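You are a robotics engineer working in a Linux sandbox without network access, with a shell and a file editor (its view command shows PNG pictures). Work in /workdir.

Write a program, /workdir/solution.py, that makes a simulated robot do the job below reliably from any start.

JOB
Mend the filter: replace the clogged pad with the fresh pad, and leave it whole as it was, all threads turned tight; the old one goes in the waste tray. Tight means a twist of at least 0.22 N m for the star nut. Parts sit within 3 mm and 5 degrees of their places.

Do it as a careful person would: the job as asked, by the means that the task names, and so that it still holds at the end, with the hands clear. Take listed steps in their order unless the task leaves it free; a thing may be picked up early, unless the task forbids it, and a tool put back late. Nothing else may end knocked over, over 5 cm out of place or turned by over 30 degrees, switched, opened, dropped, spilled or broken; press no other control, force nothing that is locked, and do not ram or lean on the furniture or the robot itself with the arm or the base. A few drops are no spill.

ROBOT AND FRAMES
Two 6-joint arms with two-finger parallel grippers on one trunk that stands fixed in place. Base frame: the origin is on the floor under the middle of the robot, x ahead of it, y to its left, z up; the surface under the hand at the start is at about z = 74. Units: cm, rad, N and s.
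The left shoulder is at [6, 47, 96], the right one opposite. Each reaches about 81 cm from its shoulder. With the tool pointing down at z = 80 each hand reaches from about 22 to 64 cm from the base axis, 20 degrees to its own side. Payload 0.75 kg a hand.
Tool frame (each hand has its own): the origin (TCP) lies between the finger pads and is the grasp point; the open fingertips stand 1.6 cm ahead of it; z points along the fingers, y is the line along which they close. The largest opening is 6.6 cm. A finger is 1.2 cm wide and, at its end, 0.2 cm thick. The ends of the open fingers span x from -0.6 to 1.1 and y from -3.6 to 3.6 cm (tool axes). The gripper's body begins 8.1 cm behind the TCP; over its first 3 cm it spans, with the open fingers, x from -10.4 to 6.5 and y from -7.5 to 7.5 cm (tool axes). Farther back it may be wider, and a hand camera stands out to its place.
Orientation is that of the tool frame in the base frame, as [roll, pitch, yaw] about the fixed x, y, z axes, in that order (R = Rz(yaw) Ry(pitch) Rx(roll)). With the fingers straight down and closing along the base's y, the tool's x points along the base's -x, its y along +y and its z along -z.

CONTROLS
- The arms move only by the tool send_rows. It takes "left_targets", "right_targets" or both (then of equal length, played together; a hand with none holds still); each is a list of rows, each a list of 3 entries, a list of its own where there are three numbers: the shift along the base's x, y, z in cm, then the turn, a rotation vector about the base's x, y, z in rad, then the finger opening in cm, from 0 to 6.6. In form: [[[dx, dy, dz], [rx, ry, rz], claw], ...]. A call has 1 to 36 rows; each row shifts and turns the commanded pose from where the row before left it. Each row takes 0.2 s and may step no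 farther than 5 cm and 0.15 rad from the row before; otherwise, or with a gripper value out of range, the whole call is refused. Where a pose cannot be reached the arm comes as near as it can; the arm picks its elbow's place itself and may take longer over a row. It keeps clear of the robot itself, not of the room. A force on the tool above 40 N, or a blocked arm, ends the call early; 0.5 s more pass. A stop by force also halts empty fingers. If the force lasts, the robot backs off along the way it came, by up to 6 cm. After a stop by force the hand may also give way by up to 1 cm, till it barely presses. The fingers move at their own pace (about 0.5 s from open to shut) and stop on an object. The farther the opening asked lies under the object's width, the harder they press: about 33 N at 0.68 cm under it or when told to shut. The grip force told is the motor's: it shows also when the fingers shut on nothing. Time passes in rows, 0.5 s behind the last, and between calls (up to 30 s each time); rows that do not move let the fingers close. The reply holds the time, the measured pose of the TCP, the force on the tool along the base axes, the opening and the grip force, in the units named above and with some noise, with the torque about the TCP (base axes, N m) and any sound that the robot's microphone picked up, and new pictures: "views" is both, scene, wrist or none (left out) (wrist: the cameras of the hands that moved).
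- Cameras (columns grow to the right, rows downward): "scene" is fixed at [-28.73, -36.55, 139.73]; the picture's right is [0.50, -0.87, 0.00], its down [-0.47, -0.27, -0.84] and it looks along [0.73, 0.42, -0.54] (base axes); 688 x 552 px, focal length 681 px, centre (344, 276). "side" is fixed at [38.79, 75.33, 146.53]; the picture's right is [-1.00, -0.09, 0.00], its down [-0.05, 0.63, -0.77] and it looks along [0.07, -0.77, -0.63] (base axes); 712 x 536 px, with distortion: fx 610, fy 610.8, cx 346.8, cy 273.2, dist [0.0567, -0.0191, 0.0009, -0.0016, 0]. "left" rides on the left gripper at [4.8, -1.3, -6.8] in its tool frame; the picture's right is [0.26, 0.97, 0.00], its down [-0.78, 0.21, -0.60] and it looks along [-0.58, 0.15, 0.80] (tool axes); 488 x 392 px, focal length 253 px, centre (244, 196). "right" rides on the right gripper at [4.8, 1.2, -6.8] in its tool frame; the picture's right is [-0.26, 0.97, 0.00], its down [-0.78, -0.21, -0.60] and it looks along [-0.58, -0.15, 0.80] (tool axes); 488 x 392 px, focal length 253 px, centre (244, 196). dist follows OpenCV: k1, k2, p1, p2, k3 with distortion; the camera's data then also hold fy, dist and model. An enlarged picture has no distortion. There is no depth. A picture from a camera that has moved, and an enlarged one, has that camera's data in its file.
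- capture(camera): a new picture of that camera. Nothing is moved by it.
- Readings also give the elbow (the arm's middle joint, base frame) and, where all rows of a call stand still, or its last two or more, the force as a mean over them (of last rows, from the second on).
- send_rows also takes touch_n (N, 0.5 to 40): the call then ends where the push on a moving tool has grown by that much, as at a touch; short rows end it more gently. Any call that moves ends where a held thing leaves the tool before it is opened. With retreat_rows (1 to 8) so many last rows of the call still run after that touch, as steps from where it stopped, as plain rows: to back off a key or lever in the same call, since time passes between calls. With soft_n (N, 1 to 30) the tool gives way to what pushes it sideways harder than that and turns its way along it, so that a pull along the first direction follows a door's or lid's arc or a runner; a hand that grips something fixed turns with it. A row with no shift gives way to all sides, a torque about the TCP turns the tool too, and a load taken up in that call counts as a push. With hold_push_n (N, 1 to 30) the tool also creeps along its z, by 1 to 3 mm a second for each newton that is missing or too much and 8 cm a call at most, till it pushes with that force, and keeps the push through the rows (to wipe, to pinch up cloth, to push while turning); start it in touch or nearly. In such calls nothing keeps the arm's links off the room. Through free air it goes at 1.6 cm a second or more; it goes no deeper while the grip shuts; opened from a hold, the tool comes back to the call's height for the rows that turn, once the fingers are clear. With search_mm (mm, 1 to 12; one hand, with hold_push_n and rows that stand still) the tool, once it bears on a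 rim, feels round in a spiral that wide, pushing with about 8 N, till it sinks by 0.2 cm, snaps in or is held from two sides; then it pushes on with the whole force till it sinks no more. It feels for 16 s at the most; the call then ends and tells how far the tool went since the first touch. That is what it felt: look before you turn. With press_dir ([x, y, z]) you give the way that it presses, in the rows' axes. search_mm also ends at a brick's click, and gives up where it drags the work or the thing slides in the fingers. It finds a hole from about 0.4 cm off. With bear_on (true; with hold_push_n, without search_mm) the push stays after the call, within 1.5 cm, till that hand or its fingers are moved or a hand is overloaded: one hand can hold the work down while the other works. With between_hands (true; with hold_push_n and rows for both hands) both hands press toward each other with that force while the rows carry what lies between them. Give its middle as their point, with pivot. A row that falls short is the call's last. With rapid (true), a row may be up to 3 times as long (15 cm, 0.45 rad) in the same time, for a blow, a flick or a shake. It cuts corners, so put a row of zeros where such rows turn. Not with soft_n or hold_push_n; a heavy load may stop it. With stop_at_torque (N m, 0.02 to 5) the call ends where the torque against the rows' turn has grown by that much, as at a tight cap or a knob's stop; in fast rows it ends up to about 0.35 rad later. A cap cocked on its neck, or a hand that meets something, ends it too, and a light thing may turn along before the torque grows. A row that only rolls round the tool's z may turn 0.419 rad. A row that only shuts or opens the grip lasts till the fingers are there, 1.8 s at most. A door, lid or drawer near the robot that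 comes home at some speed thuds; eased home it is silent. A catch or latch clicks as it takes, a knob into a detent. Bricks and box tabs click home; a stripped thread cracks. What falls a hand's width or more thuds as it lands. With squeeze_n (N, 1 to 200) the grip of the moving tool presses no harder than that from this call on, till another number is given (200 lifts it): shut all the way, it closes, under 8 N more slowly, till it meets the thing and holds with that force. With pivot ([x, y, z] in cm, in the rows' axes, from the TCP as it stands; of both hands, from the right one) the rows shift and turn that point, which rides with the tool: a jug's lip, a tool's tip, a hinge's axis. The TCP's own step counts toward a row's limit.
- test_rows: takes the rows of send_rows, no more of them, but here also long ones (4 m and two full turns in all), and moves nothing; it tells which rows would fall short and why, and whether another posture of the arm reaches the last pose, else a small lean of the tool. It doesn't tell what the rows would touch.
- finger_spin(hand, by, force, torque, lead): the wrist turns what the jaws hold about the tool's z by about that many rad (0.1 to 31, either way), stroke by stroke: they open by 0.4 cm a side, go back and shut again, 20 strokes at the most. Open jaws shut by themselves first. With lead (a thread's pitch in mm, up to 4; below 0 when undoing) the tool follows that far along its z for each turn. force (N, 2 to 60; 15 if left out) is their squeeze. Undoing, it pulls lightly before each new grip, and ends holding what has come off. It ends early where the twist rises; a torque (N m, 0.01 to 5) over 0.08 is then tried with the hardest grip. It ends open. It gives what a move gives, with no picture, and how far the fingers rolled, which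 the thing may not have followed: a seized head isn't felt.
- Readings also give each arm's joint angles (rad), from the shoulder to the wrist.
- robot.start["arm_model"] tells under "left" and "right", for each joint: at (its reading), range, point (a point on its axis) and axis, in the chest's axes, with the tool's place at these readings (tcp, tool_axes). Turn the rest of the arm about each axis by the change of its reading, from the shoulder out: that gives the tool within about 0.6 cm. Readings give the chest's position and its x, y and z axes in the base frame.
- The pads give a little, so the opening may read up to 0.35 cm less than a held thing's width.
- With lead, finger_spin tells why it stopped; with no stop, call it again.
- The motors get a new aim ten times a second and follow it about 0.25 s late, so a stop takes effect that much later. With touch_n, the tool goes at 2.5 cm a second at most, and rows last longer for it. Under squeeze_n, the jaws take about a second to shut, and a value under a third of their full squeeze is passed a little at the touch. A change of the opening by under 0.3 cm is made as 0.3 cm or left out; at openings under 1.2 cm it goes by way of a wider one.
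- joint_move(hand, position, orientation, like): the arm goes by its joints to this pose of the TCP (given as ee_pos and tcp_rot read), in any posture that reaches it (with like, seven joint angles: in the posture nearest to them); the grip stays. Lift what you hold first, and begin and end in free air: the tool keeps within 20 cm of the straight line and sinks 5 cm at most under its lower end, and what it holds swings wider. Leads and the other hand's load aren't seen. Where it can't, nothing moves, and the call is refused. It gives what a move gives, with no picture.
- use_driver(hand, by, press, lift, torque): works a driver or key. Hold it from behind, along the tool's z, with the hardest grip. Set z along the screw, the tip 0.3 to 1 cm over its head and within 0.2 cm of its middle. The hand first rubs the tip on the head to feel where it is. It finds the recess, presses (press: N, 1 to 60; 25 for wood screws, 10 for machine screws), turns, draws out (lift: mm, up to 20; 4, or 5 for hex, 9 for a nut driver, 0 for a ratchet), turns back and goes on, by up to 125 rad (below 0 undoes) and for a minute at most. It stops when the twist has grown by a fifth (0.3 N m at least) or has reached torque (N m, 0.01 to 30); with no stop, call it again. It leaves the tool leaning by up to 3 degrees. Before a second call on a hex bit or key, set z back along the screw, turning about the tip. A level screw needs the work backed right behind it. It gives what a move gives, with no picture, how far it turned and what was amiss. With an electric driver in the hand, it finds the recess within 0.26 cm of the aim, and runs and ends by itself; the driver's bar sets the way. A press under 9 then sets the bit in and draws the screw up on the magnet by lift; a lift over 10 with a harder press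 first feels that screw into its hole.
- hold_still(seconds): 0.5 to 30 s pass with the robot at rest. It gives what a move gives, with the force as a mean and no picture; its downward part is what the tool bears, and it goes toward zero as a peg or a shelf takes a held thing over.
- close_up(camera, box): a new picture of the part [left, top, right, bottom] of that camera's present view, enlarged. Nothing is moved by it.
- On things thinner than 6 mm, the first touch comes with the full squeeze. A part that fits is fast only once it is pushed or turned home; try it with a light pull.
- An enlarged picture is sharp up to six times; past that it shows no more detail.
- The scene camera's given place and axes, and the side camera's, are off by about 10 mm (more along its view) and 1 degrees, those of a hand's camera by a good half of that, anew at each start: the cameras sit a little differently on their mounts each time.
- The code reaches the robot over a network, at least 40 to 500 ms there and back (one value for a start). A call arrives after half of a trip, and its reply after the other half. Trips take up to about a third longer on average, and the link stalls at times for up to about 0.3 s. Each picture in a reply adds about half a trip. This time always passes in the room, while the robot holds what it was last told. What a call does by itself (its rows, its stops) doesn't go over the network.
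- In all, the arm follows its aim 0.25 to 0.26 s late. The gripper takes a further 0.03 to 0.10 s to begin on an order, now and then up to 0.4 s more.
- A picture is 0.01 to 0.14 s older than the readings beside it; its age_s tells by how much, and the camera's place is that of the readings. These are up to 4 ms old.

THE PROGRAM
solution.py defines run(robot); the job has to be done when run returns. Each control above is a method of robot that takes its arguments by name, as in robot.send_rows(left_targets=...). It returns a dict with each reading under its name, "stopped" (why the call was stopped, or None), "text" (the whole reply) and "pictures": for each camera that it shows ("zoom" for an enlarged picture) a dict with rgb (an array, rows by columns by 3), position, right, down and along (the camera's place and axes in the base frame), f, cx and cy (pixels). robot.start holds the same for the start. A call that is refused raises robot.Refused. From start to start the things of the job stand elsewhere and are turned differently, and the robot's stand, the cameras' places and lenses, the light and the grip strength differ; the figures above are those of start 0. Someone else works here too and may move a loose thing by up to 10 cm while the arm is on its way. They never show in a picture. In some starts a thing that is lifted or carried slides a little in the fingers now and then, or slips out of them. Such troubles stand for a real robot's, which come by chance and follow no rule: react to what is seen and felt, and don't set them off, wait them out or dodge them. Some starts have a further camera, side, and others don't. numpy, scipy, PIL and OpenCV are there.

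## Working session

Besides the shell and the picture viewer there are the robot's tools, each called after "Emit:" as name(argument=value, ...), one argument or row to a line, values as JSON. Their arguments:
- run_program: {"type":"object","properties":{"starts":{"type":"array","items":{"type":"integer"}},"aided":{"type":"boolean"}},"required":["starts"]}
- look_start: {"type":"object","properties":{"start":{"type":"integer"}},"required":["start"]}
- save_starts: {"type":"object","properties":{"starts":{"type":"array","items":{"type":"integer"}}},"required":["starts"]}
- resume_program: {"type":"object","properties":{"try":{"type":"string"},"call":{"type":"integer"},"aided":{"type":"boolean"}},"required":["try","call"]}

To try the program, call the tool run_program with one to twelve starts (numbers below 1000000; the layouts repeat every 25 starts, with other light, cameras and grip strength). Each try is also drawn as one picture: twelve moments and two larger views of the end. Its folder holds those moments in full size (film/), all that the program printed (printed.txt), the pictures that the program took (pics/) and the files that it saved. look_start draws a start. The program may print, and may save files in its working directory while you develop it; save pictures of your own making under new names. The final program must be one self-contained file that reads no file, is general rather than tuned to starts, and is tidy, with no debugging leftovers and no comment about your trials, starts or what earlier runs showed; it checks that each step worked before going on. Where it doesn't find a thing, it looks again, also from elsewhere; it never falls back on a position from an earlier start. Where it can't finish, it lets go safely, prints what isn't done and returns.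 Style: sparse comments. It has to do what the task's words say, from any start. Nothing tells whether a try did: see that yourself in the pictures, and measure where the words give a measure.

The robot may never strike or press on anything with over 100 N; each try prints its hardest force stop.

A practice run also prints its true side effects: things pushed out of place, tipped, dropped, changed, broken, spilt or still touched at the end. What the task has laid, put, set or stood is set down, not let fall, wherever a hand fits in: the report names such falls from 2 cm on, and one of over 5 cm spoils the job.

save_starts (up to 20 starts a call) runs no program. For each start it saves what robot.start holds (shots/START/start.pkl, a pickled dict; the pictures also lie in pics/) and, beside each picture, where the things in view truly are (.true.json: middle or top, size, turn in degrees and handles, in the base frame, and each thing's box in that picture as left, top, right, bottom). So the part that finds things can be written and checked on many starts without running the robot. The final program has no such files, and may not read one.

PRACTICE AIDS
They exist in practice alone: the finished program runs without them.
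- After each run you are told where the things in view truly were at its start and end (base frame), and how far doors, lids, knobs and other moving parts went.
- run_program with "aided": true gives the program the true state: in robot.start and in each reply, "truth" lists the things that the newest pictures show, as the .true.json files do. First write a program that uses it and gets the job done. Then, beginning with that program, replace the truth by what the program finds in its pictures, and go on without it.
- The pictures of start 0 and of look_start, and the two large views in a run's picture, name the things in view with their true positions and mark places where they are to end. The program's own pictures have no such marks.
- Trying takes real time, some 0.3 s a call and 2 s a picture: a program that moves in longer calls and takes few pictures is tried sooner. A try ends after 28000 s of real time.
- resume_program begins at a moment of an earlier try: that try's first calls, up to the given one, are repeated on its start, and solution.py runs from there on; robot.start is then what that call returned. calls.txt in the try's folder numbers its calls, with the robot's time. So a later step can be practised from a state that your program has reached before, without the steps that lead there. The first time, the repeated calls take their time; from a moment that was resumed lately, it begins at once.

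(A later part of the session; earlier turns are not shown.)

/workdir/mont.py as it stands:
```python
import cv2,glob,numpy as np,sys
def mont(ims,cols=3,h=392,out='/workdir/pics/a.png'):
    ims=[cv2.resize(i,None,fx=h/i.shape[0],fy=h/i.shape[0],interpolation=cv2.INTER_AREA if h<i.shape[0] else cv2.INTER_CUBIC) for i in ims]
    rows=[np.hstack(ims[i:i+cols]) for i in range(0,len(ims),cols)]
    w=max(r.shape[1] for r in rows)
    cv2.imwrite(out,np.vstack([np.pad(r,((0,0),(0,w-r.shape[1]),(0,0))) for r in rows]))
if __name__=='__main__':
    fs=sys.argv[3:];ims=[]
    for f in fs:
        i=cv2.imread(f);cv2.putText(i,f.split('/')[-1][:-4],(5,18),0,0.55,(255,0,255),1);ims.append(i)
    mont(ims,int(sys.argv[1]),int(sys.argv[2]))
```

View /workdir/pics/a.png

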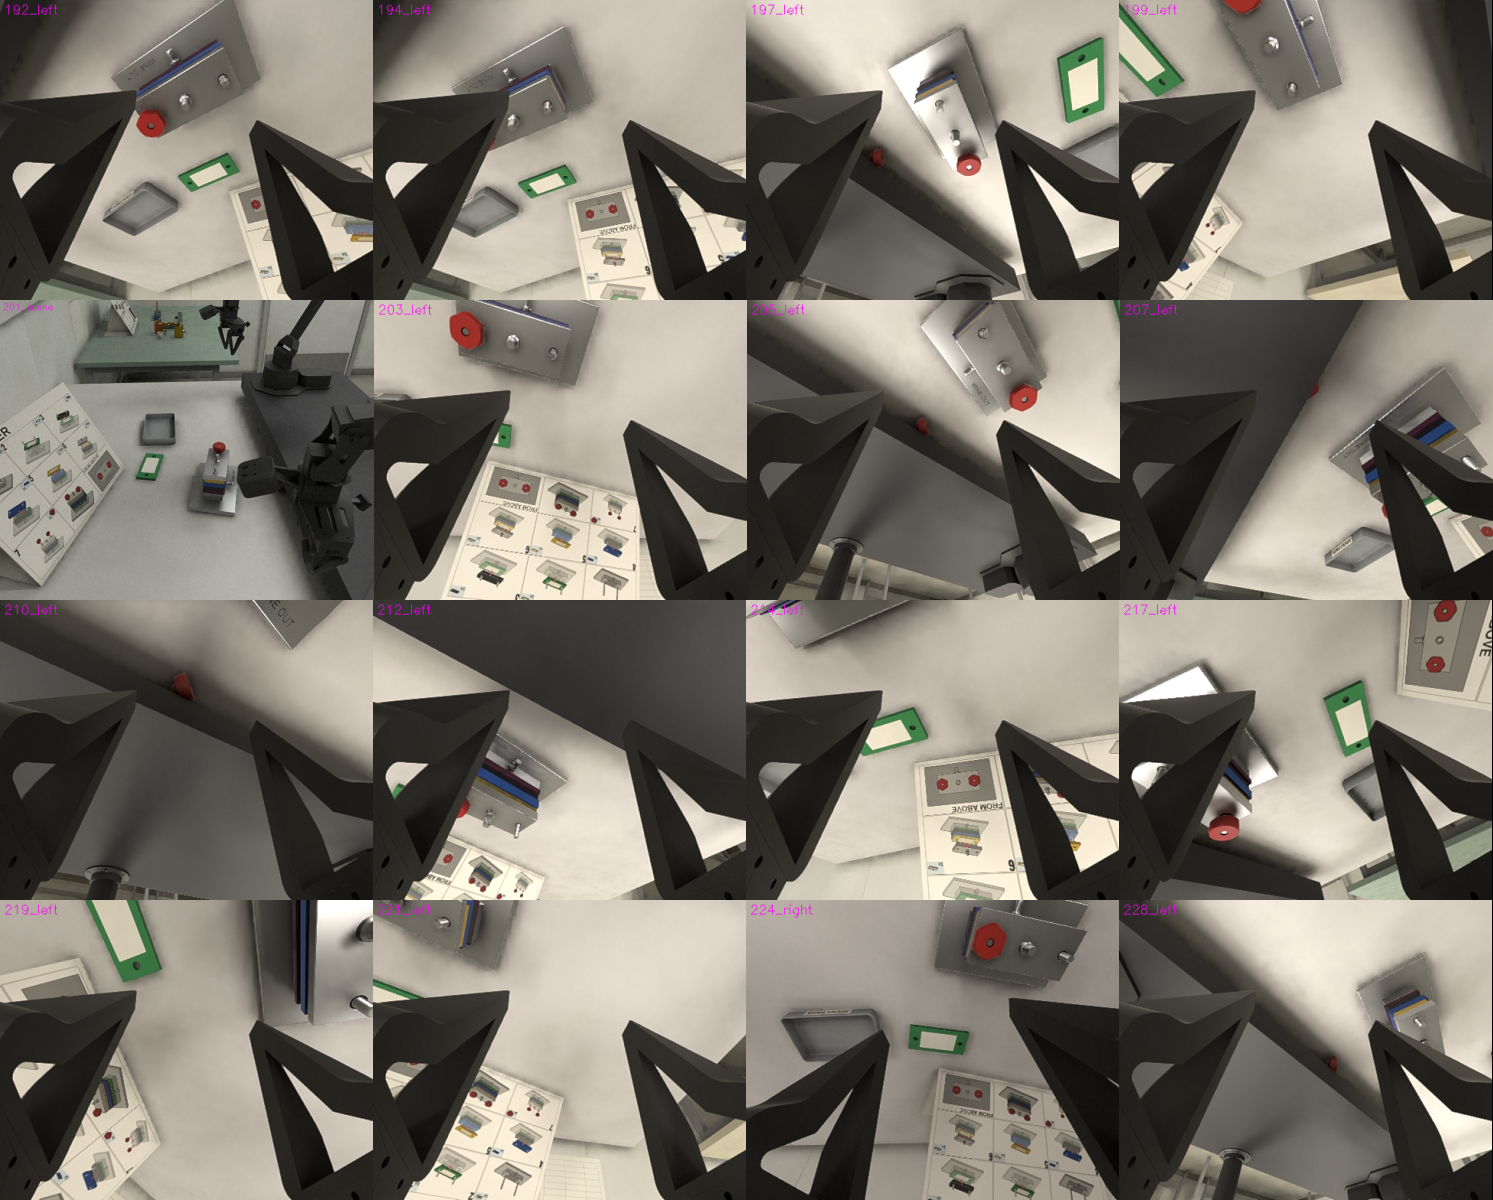

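Emit:
run_program(
  starts=[200,202,204,206,208,210,213,214,217,219,221,223],
)

```text
start 200: the program ran to its end; ended at 1221 s after 824 calls; force stops 0; side effects: none; picture: runs/041_start200/film.png
truly, at the start (base frame, cm): filter foot middle [40.0, 10.0, 79.7], turned -62.0 degrees; fresh pad middle [39.6, -30.1, 74.4], turned -148.0 degrees; collector plate middle [40.0, 10.0, 79.1], turned -62.0 degrees; feed plate middle [40.0, 10.0, 80.5], turned -62.0 degrees; coarse pad middle [40.0, 10.0, 81.6], turned -62.0 degrees; head plate middle [40.0, 10.0, 83.9], turned -62.0 degrees; star nut middle [37.7, 14.3, 84.6], turned -62.0 degrees; star nut middle [42.2, 5.8, 84.6], turned -62.0 degrees; clogged pad middle [40.0, 10.0, 77.9], turned -62.0 degrees; scrap top [57.0, -25.0, 74.4], turned -90.0 degrees; waste tray middle [57.0, -25.0, 75.4], turned -90.0 degrees; filter leaflet middle [78.0, 16.6, 87.3], turned -109.0 degrees
truly, at the end (base frame, cm): filter foot middle [39.9, 10.0, 79.7], turned -63.0 degrees; fresh pad middle [39.8, 10.0, 77.9], turned -63.0 degrees; collector plate middle [39.9, 9.9, 79.1], turned -63.0 degrees; feed plate middle [39.8, 9.9, 80.5], turned -63.0 degrees; coarse pad middle [39.8, 9.9, 81.6], turned -63.0 degrees; head plate middle [39.7, 10.1, 83.9], turned -63.0 degrees; star nut middle [37.7, 14.3, 84.6], turned -119.0 degrees; star nut middle [42.1, 5.7, 84.6], turned -73.0 degrees; clogged pad middle [57.1, -25.1, 74.8], turned -90.0 degrees; scrap top [57.0, -25.0, 74.4], turned -90.0 degrees; waste tray middle [57.0, -25.0, 75.4], turned -90.0 degrees
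The filter has the fresh pad and tight nuts; the clogged pad lies in the waste tray.

start 202: the program ran to its end; ended at 1386 s after 891 calls; force stops 0; side effects: none; picture: runs/041_start202/film.png
truly, at the start (base frame, cm): filter foot middle [46.4, 10.3, 79.7], turned -78.0 degrees; fresh pad middle [21.8, -4.8, 74.4], turned 153.0 degrees; collector plate middle [46.4, 10.3, 79.1], turned -78.0 degrees; feed plate middle [46.4, 10.3, 80.5], turned -78.0 degrees; coarse pad middle [46.4, 10.3, 81.6], turned -78.0 degrees; head plate middle [46.4, 10.3, 83.9], turned -78.0 degrees; star nut middle [45.4, 15.0, 84.6], turned -78.0 degrees; star nut middle [47.5, 5.7, 84.6], turned -78.0 degrees; clogged pad middle [46.4, 10.3, 77.9], turned -78.0 degrees; scrap top [47.1, -17.2, 74.4], turned 92.0 degrees; waste tray middle [47.1, -17.2, 75.4], turned 92.0 degrees
truly, at the end (base frame, cm): filter foot middle [44.9, 11.5, 79.7], turned -76.0 degrees; fresh pad middle [44.8, 11.6, 77.9], turned -76.0 degrees; collector plate middle [44.9, 11.6, 79.1], turned -76.0 degrees; feed plate middle [44.9, 11.4, 80.5], turned -76.0 degrees; coarse pad middle [44.9, 11.4, 81.6], turned -76.0 degrees; head plate middle [44.9, 11.5, 83.9], turned -76.0 degrees; star nut middle [43.8, 16.1, 84.6], turned 46.0 degrees; star nut middle [46.1, 6.8, 84.6], turned -134.0 degrees; clogged pad middle [46.9, -17.3, 74.8], turned -88.0 degrees; scrap top [47.1, -17.2, 74.4], turned 92.0 degrees; waste tray middle [47.1, -17.2, 75.4], turned 92.0 degrees
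Trying again: the clogged pad slipped out of the fingers.
The filter has the fresh pad and tight nuts; the clogged pad lies in the waste tray.

start 204: the program ran to its end; ended at 1174 s after 810 calls; force stops 0; side effects: none; picture: runs/041_start204/film.png
truly, at the start (base frame, cm): filter foot middle [38.3, 6.8, 79.7], turned -97.0 degrees; fresh pad middle [30.0, -21.8, 74.4], turned -72.0 degrees; collector plate middle [38.3, 6.8, 79.1], turned -97.0 degrees; feed plate middle [38.3, 6.8, 80.5], turned -97.0 degrees; coarse pad middle [38.3, 6.8, 81.6], turned -97.0 degrees; head plate middle [38.3, 6.8, 83.9], turned -97.0 degrees; star nut middle [38.9, 11.6, 84.6], turned -97.0 degrees; star nut middle [37.7, 2.1, 84.6], turned -97.0 degrees; clogged pad middle [38.3, 6.8, 77.9], turned -97.0 degrees; scrap top [52.0, -20.0, 74.4], turned -90.0 degrees; waste tray middle [52.0, -20.0, 75.4], turned -90.0 degrees; filter leaflet middle [72.0, 17.0, 87.3], turned -89.0 degrees
truly, at the end (base frame, cm): filter foot middle [38.3, 6.8, 79.7], turned -97.0 degrees; fresh pad middle [38.2, 7.0, 77.9], turned 83.0 degrees; collector plate middle [38.2, 6.9, 79.1], turned -97.0 degrees; feed plate middle [38.2, 6.9, 80.5], turned -97.0 degrees; coarse pad middle [38.3, 7.0, 81.6], turned -97.0 degrees; head plate middle [38.2, 7.0, 83.9], turned -97.0 degrees; star nut middle [38.9, 11.6, 84.6], turned 2.0 degrees; star nut middle [37.7, 2.1, 84.6], turned 62.0 degrees; clogged pad middle [51.9, -20.2, 74.8], turned 90.0 degrees; scrap top [51.8, -20.0, 74.4], turned -90.0 degrees; waste tray middle [51.8, -20.0, 75.4], turned -90.0 degrees
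The filter has the fresh pad and tight nuts; the clogged pad lies in the waste tray.

start 206: the program ran to its end; ended at 1312 s after 816 calls; force stops 0; side effects: none; picture: runs/041_start206/film.png
truly, at the start (base frame, cm): filter foot middle [49.6, 16.3, 79.7], turned -110.0 degrees; fresh pad middle [33.2, -18.0, 74.4], turned 10.0 degrees; collector plate middle [49.6, 16.3, 79.1], turned -110.0 degrees; feed plate middle [49.6, 16.3, 80.5], turned -110.0 degrees; coarse pad middle [49.6, 16.3, 81.6], turned -110.0 degrees; head plate middle [49.6, 16.3, 83.9], turned -110.0 degrees; star nut middle [51.2, 20.8, 84.6], turned -110.0 degrees; star nut middle [48.0, 11.8, 84.6], turned -110.0 degrees; clogged pad middle [49.6, 16.3, 77.9], turned -110.0 degrees; scrap top [57.0, -20.0, 74.4], turned -90.0 degrees; waste tray middle [57.0, -20.0, 75.4], turned -90.0 degrees
truly, at the end (base frame, cm): filter foot middle [49.6, 16.3, 79.7], turned -110.0 degrees; fresh pad middle [49.6, 16.3, 77.9], turned 70.0 degrees; collector plate middle [49.6, 16.4, 79.1], turned -110.0 degrees; feed plate middle [49.7, 16.3, 80.5], turned -110.0 degrees; coarse pad middle [49.6, 16.2, 81.6], turned -110.0 degrees; head plate middle [49.7, 16.4, 83.9], turned -110.0 degrees; star nut middle [51.2, 20.8, 84.6], turned 14.0 degrees; star nut middle [48.0, 11.8, 84.6], turned 43.0 degrees; clogged pad middle [57.2, -20.0, 74.8], turned -90.0 degrees; scrap top [57.0, -20.0, 74.4], turned -90.0 degrees; waste tray middle [57.0, -20.0, 75.4], turned -90.0 degrees
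Trying again: the fingers did not close on the coarse pad.
The filter has the fresh pad and tight nuts; the clogged pad lies in the waste tray.

start 208: the program ran to its end; ended at 1267 s after 729 calls; force stops 0; side effects: none; picture: runs/041_start208/film.png
truly, at the start (base frame, cm): filter foot middle [52.5, 13.9, 79.7], turned -141.0 degrees; fresh pad middle [38.6, -11.0, 74.4], turned 81.0 degrees; collector plate middle [52.5, 13.9, 79.1], turned -141.0 degrees; feed plate middle [52.5, 13.9, 80.5], turned -141.0 degrees; coarse pad middle [52.5, 13.9, 81.6], turned -141.0 degrees; head plate middle [52.5, 13.9, 83.9], turned -141.0 degrees; star nut middle [56.2, 16.9, 84.6], turned -141.0 degrees; star nut middle [48.8, 10.8, 84.6], turned -141.0 degrees; clogged pad middle [52.5, 13.9, 77.9], turned -141.0 degrees; scrap top [58.0, -13.9, 74.4], turned -116.0 degrees; waste tray middle [58.0, -13.9, 75.4], turned -116.0 degrees
truly, at the end (base frame, cm): filter foot middle [51.4, 15.0, 79.7], turned -139.0 degrees; fresh pad middle [51.3, 14.9, 77.9], turned -139.0 degrees; collector plate middle [51.4, 14.8, 79.1], turned -139.0 degrees; feed plate middle [51.4, 15.0, 80.5], turned -139.0 degrees; coarse pad middle [51.5, 15.0, 81.6], turned -139.0 degrees; head plate middle [51.4, 14.9, 83.9], turned -139.0 degrees; star nut middle [55.0, 18.1, 84.6], turned 166.0 degrees; star nut middle [47.8, 11.8, 84.6], turned -51.0 degrees; clogged pad middle [58.5, -13.8, 74.8], turned 65.0 degrees; scrap top [58.1, -13.8, 74.4], turned -116.0 degrees
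The filter has the fresh pad and tight nuts; the clogged pad lies in the waste tray.

start 210: the program ran to its end; ended at 1336 s after 901 calls; force stops 0; side effects: none; picture: runs/041_start210/film.png
truly, at the start (base frame, cm): filter foot middle [45.2, 2.1, 79.7], turned -107.0 degrees; fresh pad middle [39.1, -22.6, 74.4], turned 155.0 degrees; collector plate middle [45.2, 2.1, 79.1], turned -107.0 degrees; feed plate middle [45.2, 2.1, 80.5], turned -107.0 degrees; coarse pad middle [45.2, 2.1, 81.6], turned -107.0 degrees; head plate middle [45.2, 2.1, 83.9], turned -107.0 degrees; star nut middle [46.6, 6.7, 84.6], turned -107.0 degrees; star nut middle [43.8, -2.5, 84.6], turned -107.0 degrees; clogged pad middle [45.2, 2.1, 77.9], turned -107.0 degrees; scrap top [57.0, -25.0, 74.4], turned -90.0 degrees; waste tray middle [57.0, -25.0, 75.4], turned -90.0 degrees
truly, at the end (base frame, cm): filter foot middle [42.6, 3.9, 79.7], turned -117.0 degrees; fresh pad middle [42.5, 4.0, 77.9], turned -117.0 degrees; collector plate middle [42.6, 4.0, 79.1], turned -117.0 degrees; feed plate middle [42.7, 3.9, 80.5], turned -117.0 degrees; coarse pad middle [42.6, 4.0, 81.6], turned -117.0 degrees; head plate middle [42.6, 4.0, 83.9], turned -118.0 degrees; star nut middle [44.8, 8.1, 84.6], turned 179.0 degrees; star nut middle [40.4, -0.4, 84.6], turned -124.0 degrees; clogged pad middle [56.8, -25.0, 74.8], turned -90.0 degrees; scrap top [57.0, -25.0, 74.4], turned -90.0 degrees; waste tray middle [57.0, -25.0, 75.4], turned -90.0 degrees
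The filter has the fresh pad and tight nuts; the clogged pad lies in the waste tray.

start 213: the program ran to its end; ended at 1281 s after 923 calls; force stops 0; side effects: none; picture: runs/041_start213/film.png
truly, at the start (base frame, cm): filter foot middle [46.3, 3.4, 79.7], turned -111.0 degrees; fresh pad middle [28.4, -8.5, 74.4], turned 124.0 degrees; collector plate middle [46.3, 3.4, 79.1], turned -111.0 degrees; feed plate middle [46.3, 3.4, 80.5], turned -111.0 degrees; coarse pad middle [46.3, 3.4, 81.6], turned -111.0 degrees; head plate middle [46.3, 3.4, 83.9], turned -111.0 degrees; star nut middle [48.0, 7.8, 84.6], turned -111.0 degrees; star nut middle [44.6, -1.1, 84.6], turned -111.0 degrees; clogged pad middle [46.3, 3.4, 77.9], turned -111.0 degrees; scrap top [54.8, -17.2, 74.4], turned 10.0 degrees; waste tray middle [54.8, -17.2, 75.4], turned 10.0 degrees
truly, at the end (base frame, cm): filter foot middle [43.1, 4.9, 79.7], turned -124.0 degrees; fresh pad middle [43.2, 5.0, 77.9], turned -124.0 degrees; collector plate middle [43.2, 5.0, 79.1], turned -124.0 degrees; feed plate middle [43.1, 4.9, 80.5], turned -124.0 degrees; coarse pad middle [43.1, 5.0, 81.6], turned -124.0 degrees; head plate middle [43.1, 5.0, 83.9], turned -124.0 degrees; star nut middle [45.8, 8.9, 84.6], turned 158.0 degrees; star nut middle [40.5, 0.9, 84.6], turned 105.0 degrees; clogged pad middle [54.6, -17.2, 74.8], turned -169.0 degrees; waste tray middle [54.9, -17.1, 75.4], turned 10.0 degrees
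The filter has the fresh pad and tight nuts; the clogged pad lies in the waste tray.

start 214: the program ran to its end; ended at 1257 s after 736 calls; force stops 0; side effects: none; picture: runs/041_start214/film.png
truly, at the start (base frame, cm): filter foot middle [37.6, -0.8, 79.7], turned -97.0 degrees; fresh pad middle [54.5, -9.3, 74.4], turned -101.0 degrees; collector plate middle [37.6, -0.8, 79.1], turned -97.0 degrees; feed plate middle [37.6, -0.8, 80.5], turned -97.0 degrees; coarse pad middle [37.6, -0.8, 81.6], turned -97.0 degrees; head plate middle [37.6, -0.8, 83.9], turned -97.0 degrees; star nut middle [38.1, 4.0, 84.6], turned -97.0 degrees; star nut middle [37.0, -5.5, 84.6], turned -97.0 degrees; clogged pad middle [37.6, -0.8, 77.9], turned -97.0 degrees; scrap top [52.0, -30.0, 74.4], turned -90.0 degrees
truly, at the end (base frame, cm): filter foot middle [35.5, -3.0, 79.7], turned -87.0 degrees; fresh pad middle [35.4, -3.1, 77.9], turned -87.0 degrees; collector plate middle [35.5, -3.1, 79.1], turned -87.0 degrees; feed plate middle [35.5, -3.1, 80.5], turned -87.0 degrees; coarse pad middle [35.5, -3.1, 81.6], turned -87.0 degrees; head plate middle [35.5, -3.1, 83.9], turned -87.0 degrees; star nut middle [35.3, 1.8, 84.6], turned 175.0 degrees; star nut middle [35.8, -7.8, 84.6], turned 11.0 degrees; clogged pad middle [52.0, -30.2, 74.8], turned -90.0 degrees; scrap top [52.0, -30.0, 74.4], turned -90.0 degrees; waste tray middle [52.0, -30.0, 75.4], turned -90.0 degrees
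Trying again: the star nut is not where it should be.
The filter has the fresh pad and tight nuts; the clogged pad lies in the waste tray.

start 217: the program ran to its end; ended at 1299 s after 923 calls; force stops 0; side effects: none; picture: runs/041_start217/film.png
truly, at the start (base frame, cm): filter foot middle [46.4, 5.7, 79.7], turned -107.0 degrees; fresh pad middle [27.1, -20.0, 74.4], turned 137.0 degrees; collector plate middle [46.4, 5.7, 79.1], turned -107.0 degrees; feed plate middle [46.4, 5.7, 80.5], turned -107.0 degrees; coarse pad middle [46.4, 5.7, 81.6], turned -107.0 degrees; head plate middle [46.4, 5.7, 83.9], turned -107.0 degrees; star nut middle [47.8, 10.3, 84.6], turned -107.0 degrees; star nut middle [45.0, 1.1, 84.6], turned -107.0 degrees; clogged pad middle [46.4, 5.7, 77.9], turned -107.0 degrees; scrap top [52.0, -30.0, 74.4], turned -90.0 degrees; waste tray middle [52.0, -30.0, 75.4], turned -90.0 degrees
truly, at the end (base frame, cm): filter foot middle [44.6, 7.4, 79.7], turned -107.0 degrees; fresh pad middle [44.6, 7.2, 77.9], turned 73.0 degrees; collector plate middle [44.5, 7.5, 79.1], turned -107.0 degrees; feed plate middle [44.5, 7.5, 80.5], turned -107.0 degrees; coarse pad middle [44.7, 7.4, 81.6], turned -107.0 degrees; head plate middle [44.7, 7.4, 83.9], turned -107.0 degrees; star nut middle [45.9, 12.0, 84.6], turned 1.0 degrees; star nut middle [43.2, 2.8, 84.6], turned -129.0 degrees; clogged pad middle [52.0, -30.1, 74.8], turned -90.0 degrees; scrap top [52.2, -30.0, 74.4], turned -90.0 degrees; waste tray middle [52.2, -30.0, 75.4], turned -90.0 degrees
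The filter has the fresh pad and tight nuts; the clogged pad lies in the waste tray.

start 219: the program ran to its end; ended at 1252 s after 801 calls; force stops 0; side effects: none; picture: runs/041_start219/film.png
truly, at the start (base frame, cm): filter foot middle [52.7, 17.5, 79.7], turned -94.0 degrees; fresh pad middle [32.7, 7.5, 74.4], turned 75.0 degrees; collector plate middle [52.7, 17.5, 79.1], turned -94.0 degrees; feed plate middle [52.7, 17.5, 80.5], turned -94.0 degrees; coarse pad middle [52.7, 17.5, 81.6], turned -94.0 degrees; head plate middle [52.7, 17.5, 83.9], turned -94.0 degrees; star nut middle [53.0, 22.2, 84.6], turned -94.0 degrees; star nut middle [52.4, 12.7, 84.6], turned -94.0 degrees; clogged pad middle [52.7, 17.5, 77.9], turned -94.0 degrees; scrap top [57.0, -15.0, 74.4], turned -90.0 degrees; waste tray middle [57.0, -15.0, 75.4], turned -90.0 degrees
truly, at the end (base frame, cm): filter foot middle [52.7, 17.5, 79.7], turned -93.0 degrees; fresh pad middle [52.7, 17.6, 77.9], turned 86.0 degrees; collector plate middle [52.7, 17.6, 79.1], turned -94.0 degrees; feed plate middle [52.8, 17.5, 80.5], turned -93.0 degrees; coarse pad middle [52.7, 17.6, 81.6], turned -94.0 degrees; head plate middle [52.7, 17.6, 83.9], turned -93.0 degrees; star nut middle [53.0, 22.2, 84.6], turned 33.0 degrees; star nut middle [52.4, 12.7, 84.6], turned -12.0 degrees; clogged pad middle [56.7, -15.2, 74.8], turned -91.0 degrees; scrap top [57.0, -15.0, 74.4], turned -90.0 degrees
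Trying again: the collector plate slipped out of the fingers.
Trying again: the clogged pad is not where it should be.
The filter has the fresh pad and tight nuts; the clogged pad lies in the waste tray.

start 221: the program ran to its end; ended at 1196 s after 861 calls; force stops 0; side effects: none; picture: runs/041_start221/film.png
truly, at the start (base frame, cm): filter foot middle [44.6, 11.7, 79.7], turned -155.0 degrees; fresh pad middle [34.7, -4.8, 74.4], turned 7.0 degrees; collector plate middle [44.6, 11.7, 79.1], turned -155.0 degrees; feed plate middle [44.6, 11.7, 80.5], turned -155.0 degrees; coarse pad middle [44.6, 11.7, 81.6], turned -155.0 degrees; head plate middle [44.6, 11.7, 83.9], turned -155.0 degrees; star nut middle [49.0, 13.7, 84.6], turned -155.0 degrees; star nut middle [40.3, 9.6, 84.6], turned -155.0 degrees; clogged pad middle [44.6, 11.7, 77.9], turned -155.0 degrees; scrap top [57.0, -15.0, 74.4], turned -90.0 degrees; waste tray middle [57.0, -15.0, 75.4], turned -90.0 degrees
truly, at the end (base frame, cm): filter foot middle [44.6, 11.9, 79.7], turned -154.0 degrees; fresh pad middle [44.6, 11.9, 77.9], turned 26.0 degrees; collector plate middle [44.7, 11.8, 79.1], turned -153.0 degrees; feed plate middle [44.6, 11.8, 80.5], turned -153.0 degrees; coarse pad middle [44.7, 11.8, 81.6], turned -153.0 degrees; head plate middle [44.5, 11.8, 83.9], turned -153.0 degrees; star nut middle [48.9, 14.0, 84.6], turned -88.0 degrees; star nut middle [40.3, 9.8, 84.6], turned -31.0 degrees; clogged pad middle [57.3, -15.0, 74.8], turned 90.0 degrees; scrap top [57.1, -15.0, 74.4], turned -90.0 degrees
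Trying again: the coarse pad slipped out of the fingers.
The filter has the fresh pad and tight nuts; the clogged pad lies in the waste tray.

start 223: the program ran to its end; ended at 1112 s after 692 calls; force stops 0; side effects: none; picture: runs/041_start223/film.png
truly, at the start (base frame, cm): filter foot middle [45.9, 26.0, 79.7], turned -24.0 degrees; fresh pad middle [41.6, 4.0, 74.4], turned -99.0 degrees; collector plate middle [45.9, 26.0, 79.1], turned -24.0 degrees; feed plate middle [45.9, 26.0, 80.5], turned -24.0 degrees; coarse pad middle [45.9, 26.0, 81.6], turned -24.0 degrees; head plate middle [45.9, 26.0, 83.9], turned -24.0 degrees; star nut middle [41.5, 28.0, 84.6], turned -24.0 degrees; star nut middle [50.3, 24.1, 84.6], turned -24.0 degrees; clogged pad middle [45.9, 26.0, 77.9], turned -24.0 degrees; scrap top [36.5, -12.7, 74.4], turned -179.0 degrees; waste tray middle [36.5, -12.7, 75.4], turned -179.0 degrees
truly, at the end (base frame, cm): filter foot middle [45.9, 26.0, 79.7], turned -24.0 degrees; fresh pad middle [45.8, 26.0, 77.9], turned -24.0 degrees; collector plate middle [45.8, 26.0, 79.1], turned -24.0 degrees; feed plate middle [46.0, 25.9, 80.5], turned -24.0 degrees; coarse pad middle [46.0, 26.0, 81.6], turned -24.0 degrees; head plate middle [45.9, 26.0, 83.9], turned -24.0 degrees; star nut middle [41.5, 28.0, 84.6], turned -104.0 degrees; star nut middle [50.3, 24.1, 84.6], turned 43.0 degrees; clogged pad middle [37.1, -12.4, 74.8], turned 1.0 degrees; scrap top [36.5, -12.7, 74.4], turned -179.0 degrees; waste tray middle [36.5, -12.7, 75.4], turned -179.0 degrees
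The filter has the fresh pad and tight nuts; the clogged pad lies in the waste tray.
```

```bash
cd /workdir && cmp solution.py runs/041_start200/solution.py && ls runs/041_start200 runs/041_start200/film && tail -45 runs/041_start200/calls.txt | cut -c1-220; python3 -c "
import cv2
print(cv2.imread('runs/041_start200/film.png').shape)"
```

```text
runs/041_start200:
calls.txt
film
film.png
pics
printed.txt
solution.py

runs/041_start200/film:
00_0s.png
01_38s.png
02_85s.png
03_127s.png
04_182s.png
05_286s.png
06_402s.png
07_627s.png
08_735s.png
09_859s.png
10_1061s.png
11_1221s.png
780 1154.0 s send_rows
781 1155.3 s send_rows
782 1156.8 s send_rows
783 1157.8 s joint_move
784 1161.3 s send_rows
785 1161.5 s capture
786 1168.0 s send_rows
787 1168.2 s capture
788 1169.7 s send_rows
789 1171.8 s send_rows
790 1172.7 s send_rows
791 1172.9 s capture
792 1174.4 s send_rows
793 1175.7 s send_rows
794 1176.6 s send_rows
795 1177.7 s send_rows
796 1178.6 s send_rows
797 1179.5 s send_rows
798 1180.4 s send_rows
799 1181.3 s send_rows
800 1182.2 s send_rows
801 1183.1 s send_rows
802 1184.0 s send_rows
803 1184.9 s send_rows
804 1185.9 s send_rows
805 1187.2 s send_rows
806 1188.7 s send_rows
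807 1189.6 s joint_move
808 1194.9 s send_rows
809 1195.1 s capture
810 1201.7 s send_rows
811 1201.8 s capture
812 1203.3 s send_rows
813 1205.4 s send_rows
814 1206.3 s send_rows
815 1206.5 s capture
816 1208.0 s send_rows
817 1208.9 s send_rows
818 1210.2 s send_rows
819 1211.0 s send_rows
820 1211.9 s send_rows
821 1213.2 s send_rows
822 1215.0 s send_rows
823 1215.9 s joint_move
824 1220.6 s send_rows
(1000, 1280, 3)
```

View /workdir/runs/041_start219/film.png

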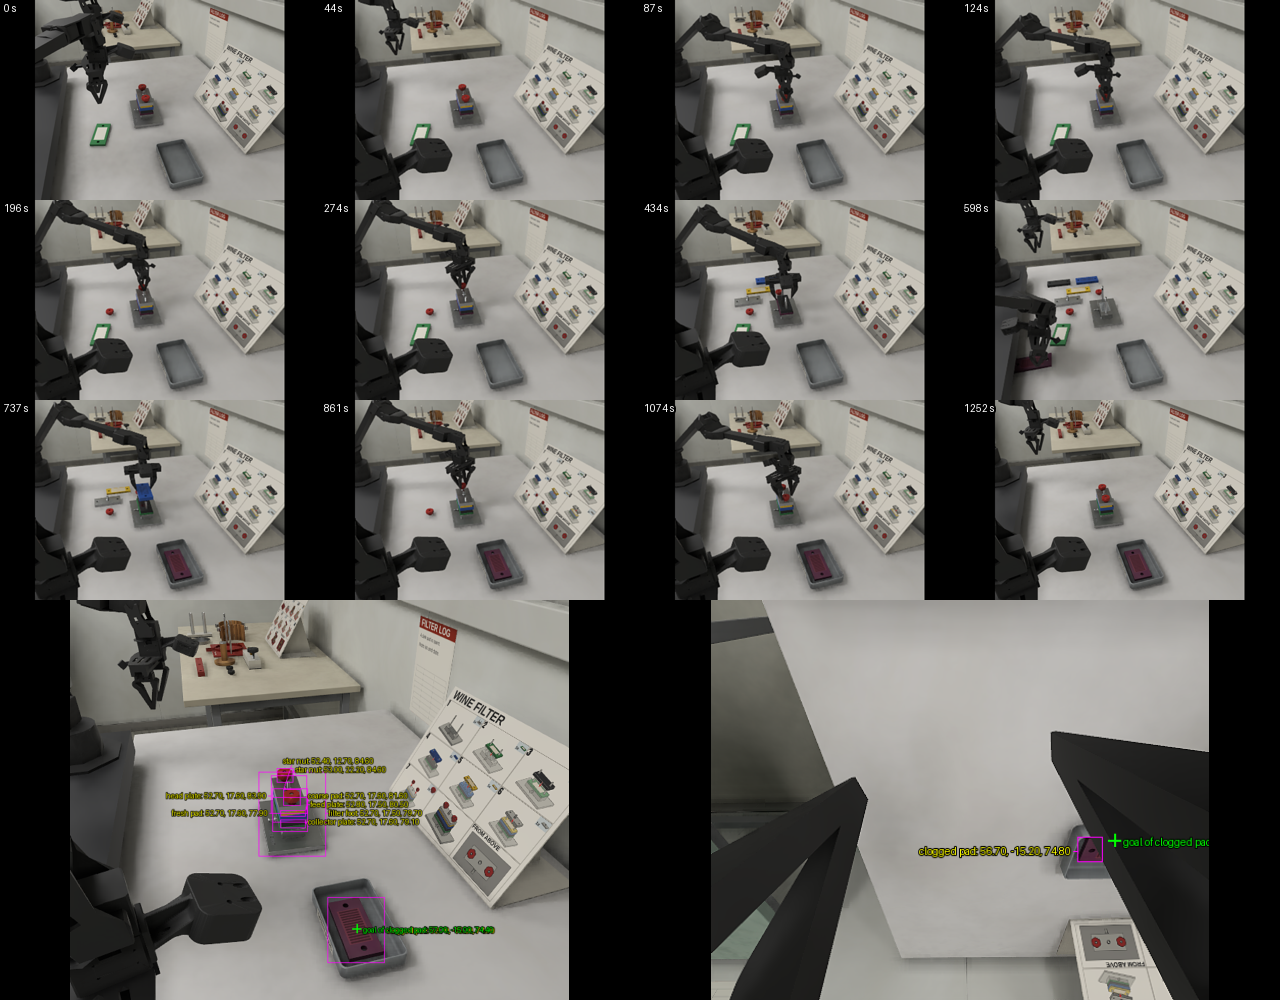

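```bash
cd /workdir && python3 - <<'E'
import cv2,glob
from mont import mont
ims=[]
for d in sorted(glob.glob('runs/041_start*')):
    f=sorted(glob.glob(d+'/film/11_*'))[0]
    i=cv2.imread(f);cv2.putText(i,d[-3:],(5,30),0,1,(255,0,255),2);ims.append(i)
mont(ims,4,380)
E
```

```text
(no output)
```

View /workdir/pics/a.png

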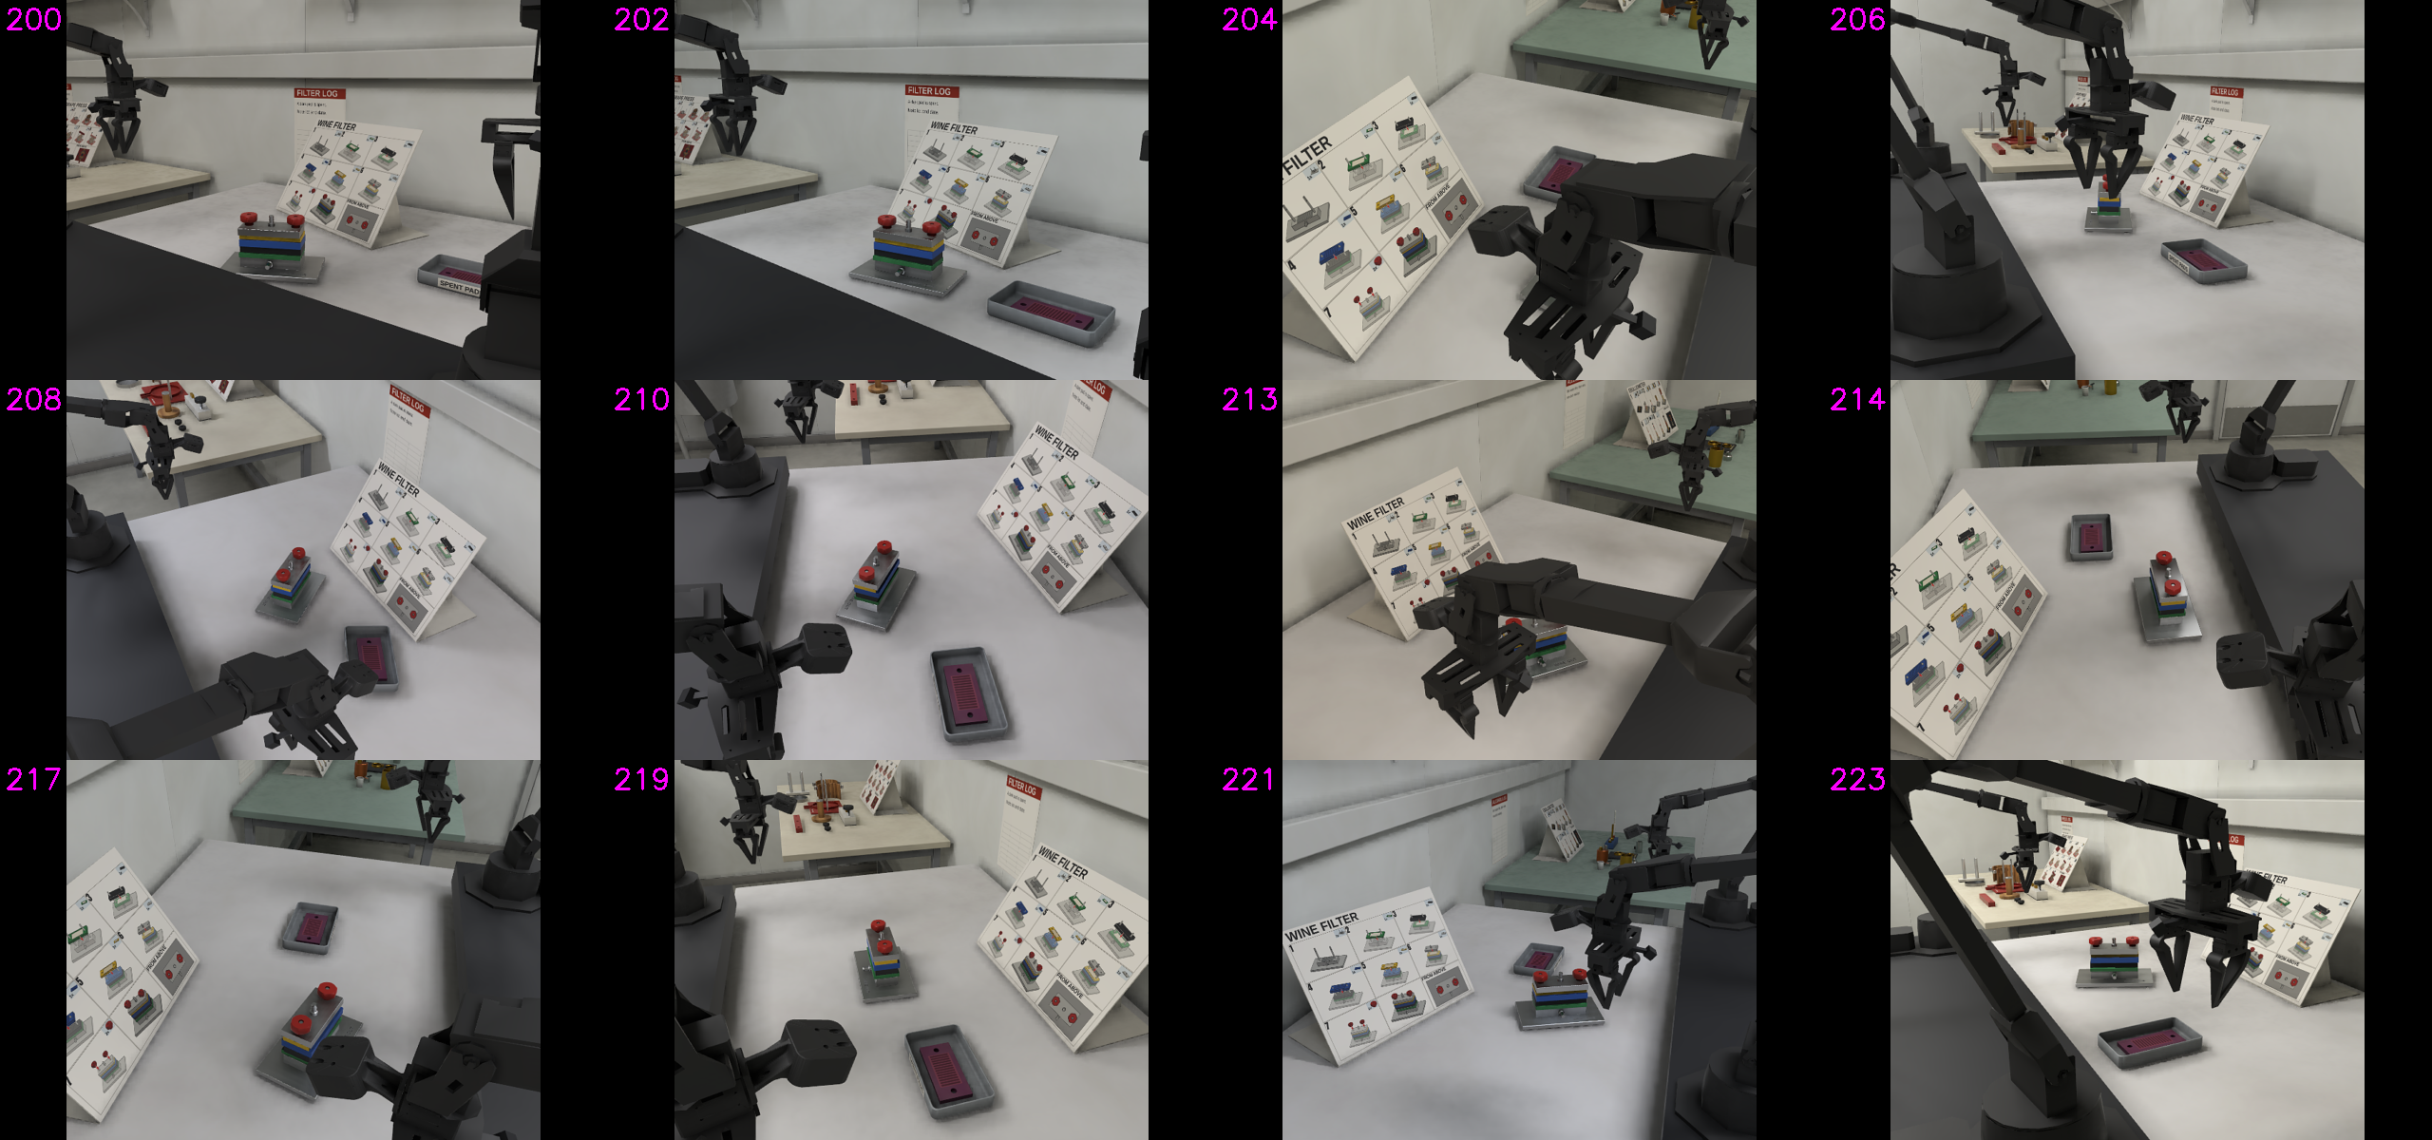

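```bash
cd /workdir; grep -n "open(\|pickle\|imwrite\|DBG\|truth\|import os" solution.py; grep -n "#" solution.py
```

```text
32:# ---------------------------------------------------------------- geometry
111:# ---------------------------------------------------------------- shapes
179:# ---------------------------------------------------------------- pictures
361:# ---------------------------------------------------------------- arms
464:    # -- motion
585:    # -- camera
650:# ---------------------------------------------------------------- parts
765:    tips = 0.2 * thickness + 0.12 * (width < 5.5)  # a narrow plate lies on a wider one
805:# ---------------------------------------------------------------- seeing
1101:# ---------------------------------------------------------------- handling
1164:            total += 3 * (1 - np.eye(2))  # a plate goes back the same way round
1292:                    cost = 20 * abs(tool[:3, 1] @ self.foot.pose[:3, 0]) + abs(lean)  # between barb and stud
1363:# ---------------------------------------------------------------- the job
1368:          (0.8, 0, 0), (0.6, 180, 0), (0.6, 90, 0), (0.6, 270, 0))  # cm, direction and twist in degrees
1370:TIGHT, AIMED_TORQUE = 0.38, 0.47  # N m as read, which includes the wrist's friction
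1441:        # A nut is first held beside its stud, so that one picture shows both.
1569:            self.screw_down(self.tight[-2])  # each nut eases the other
```

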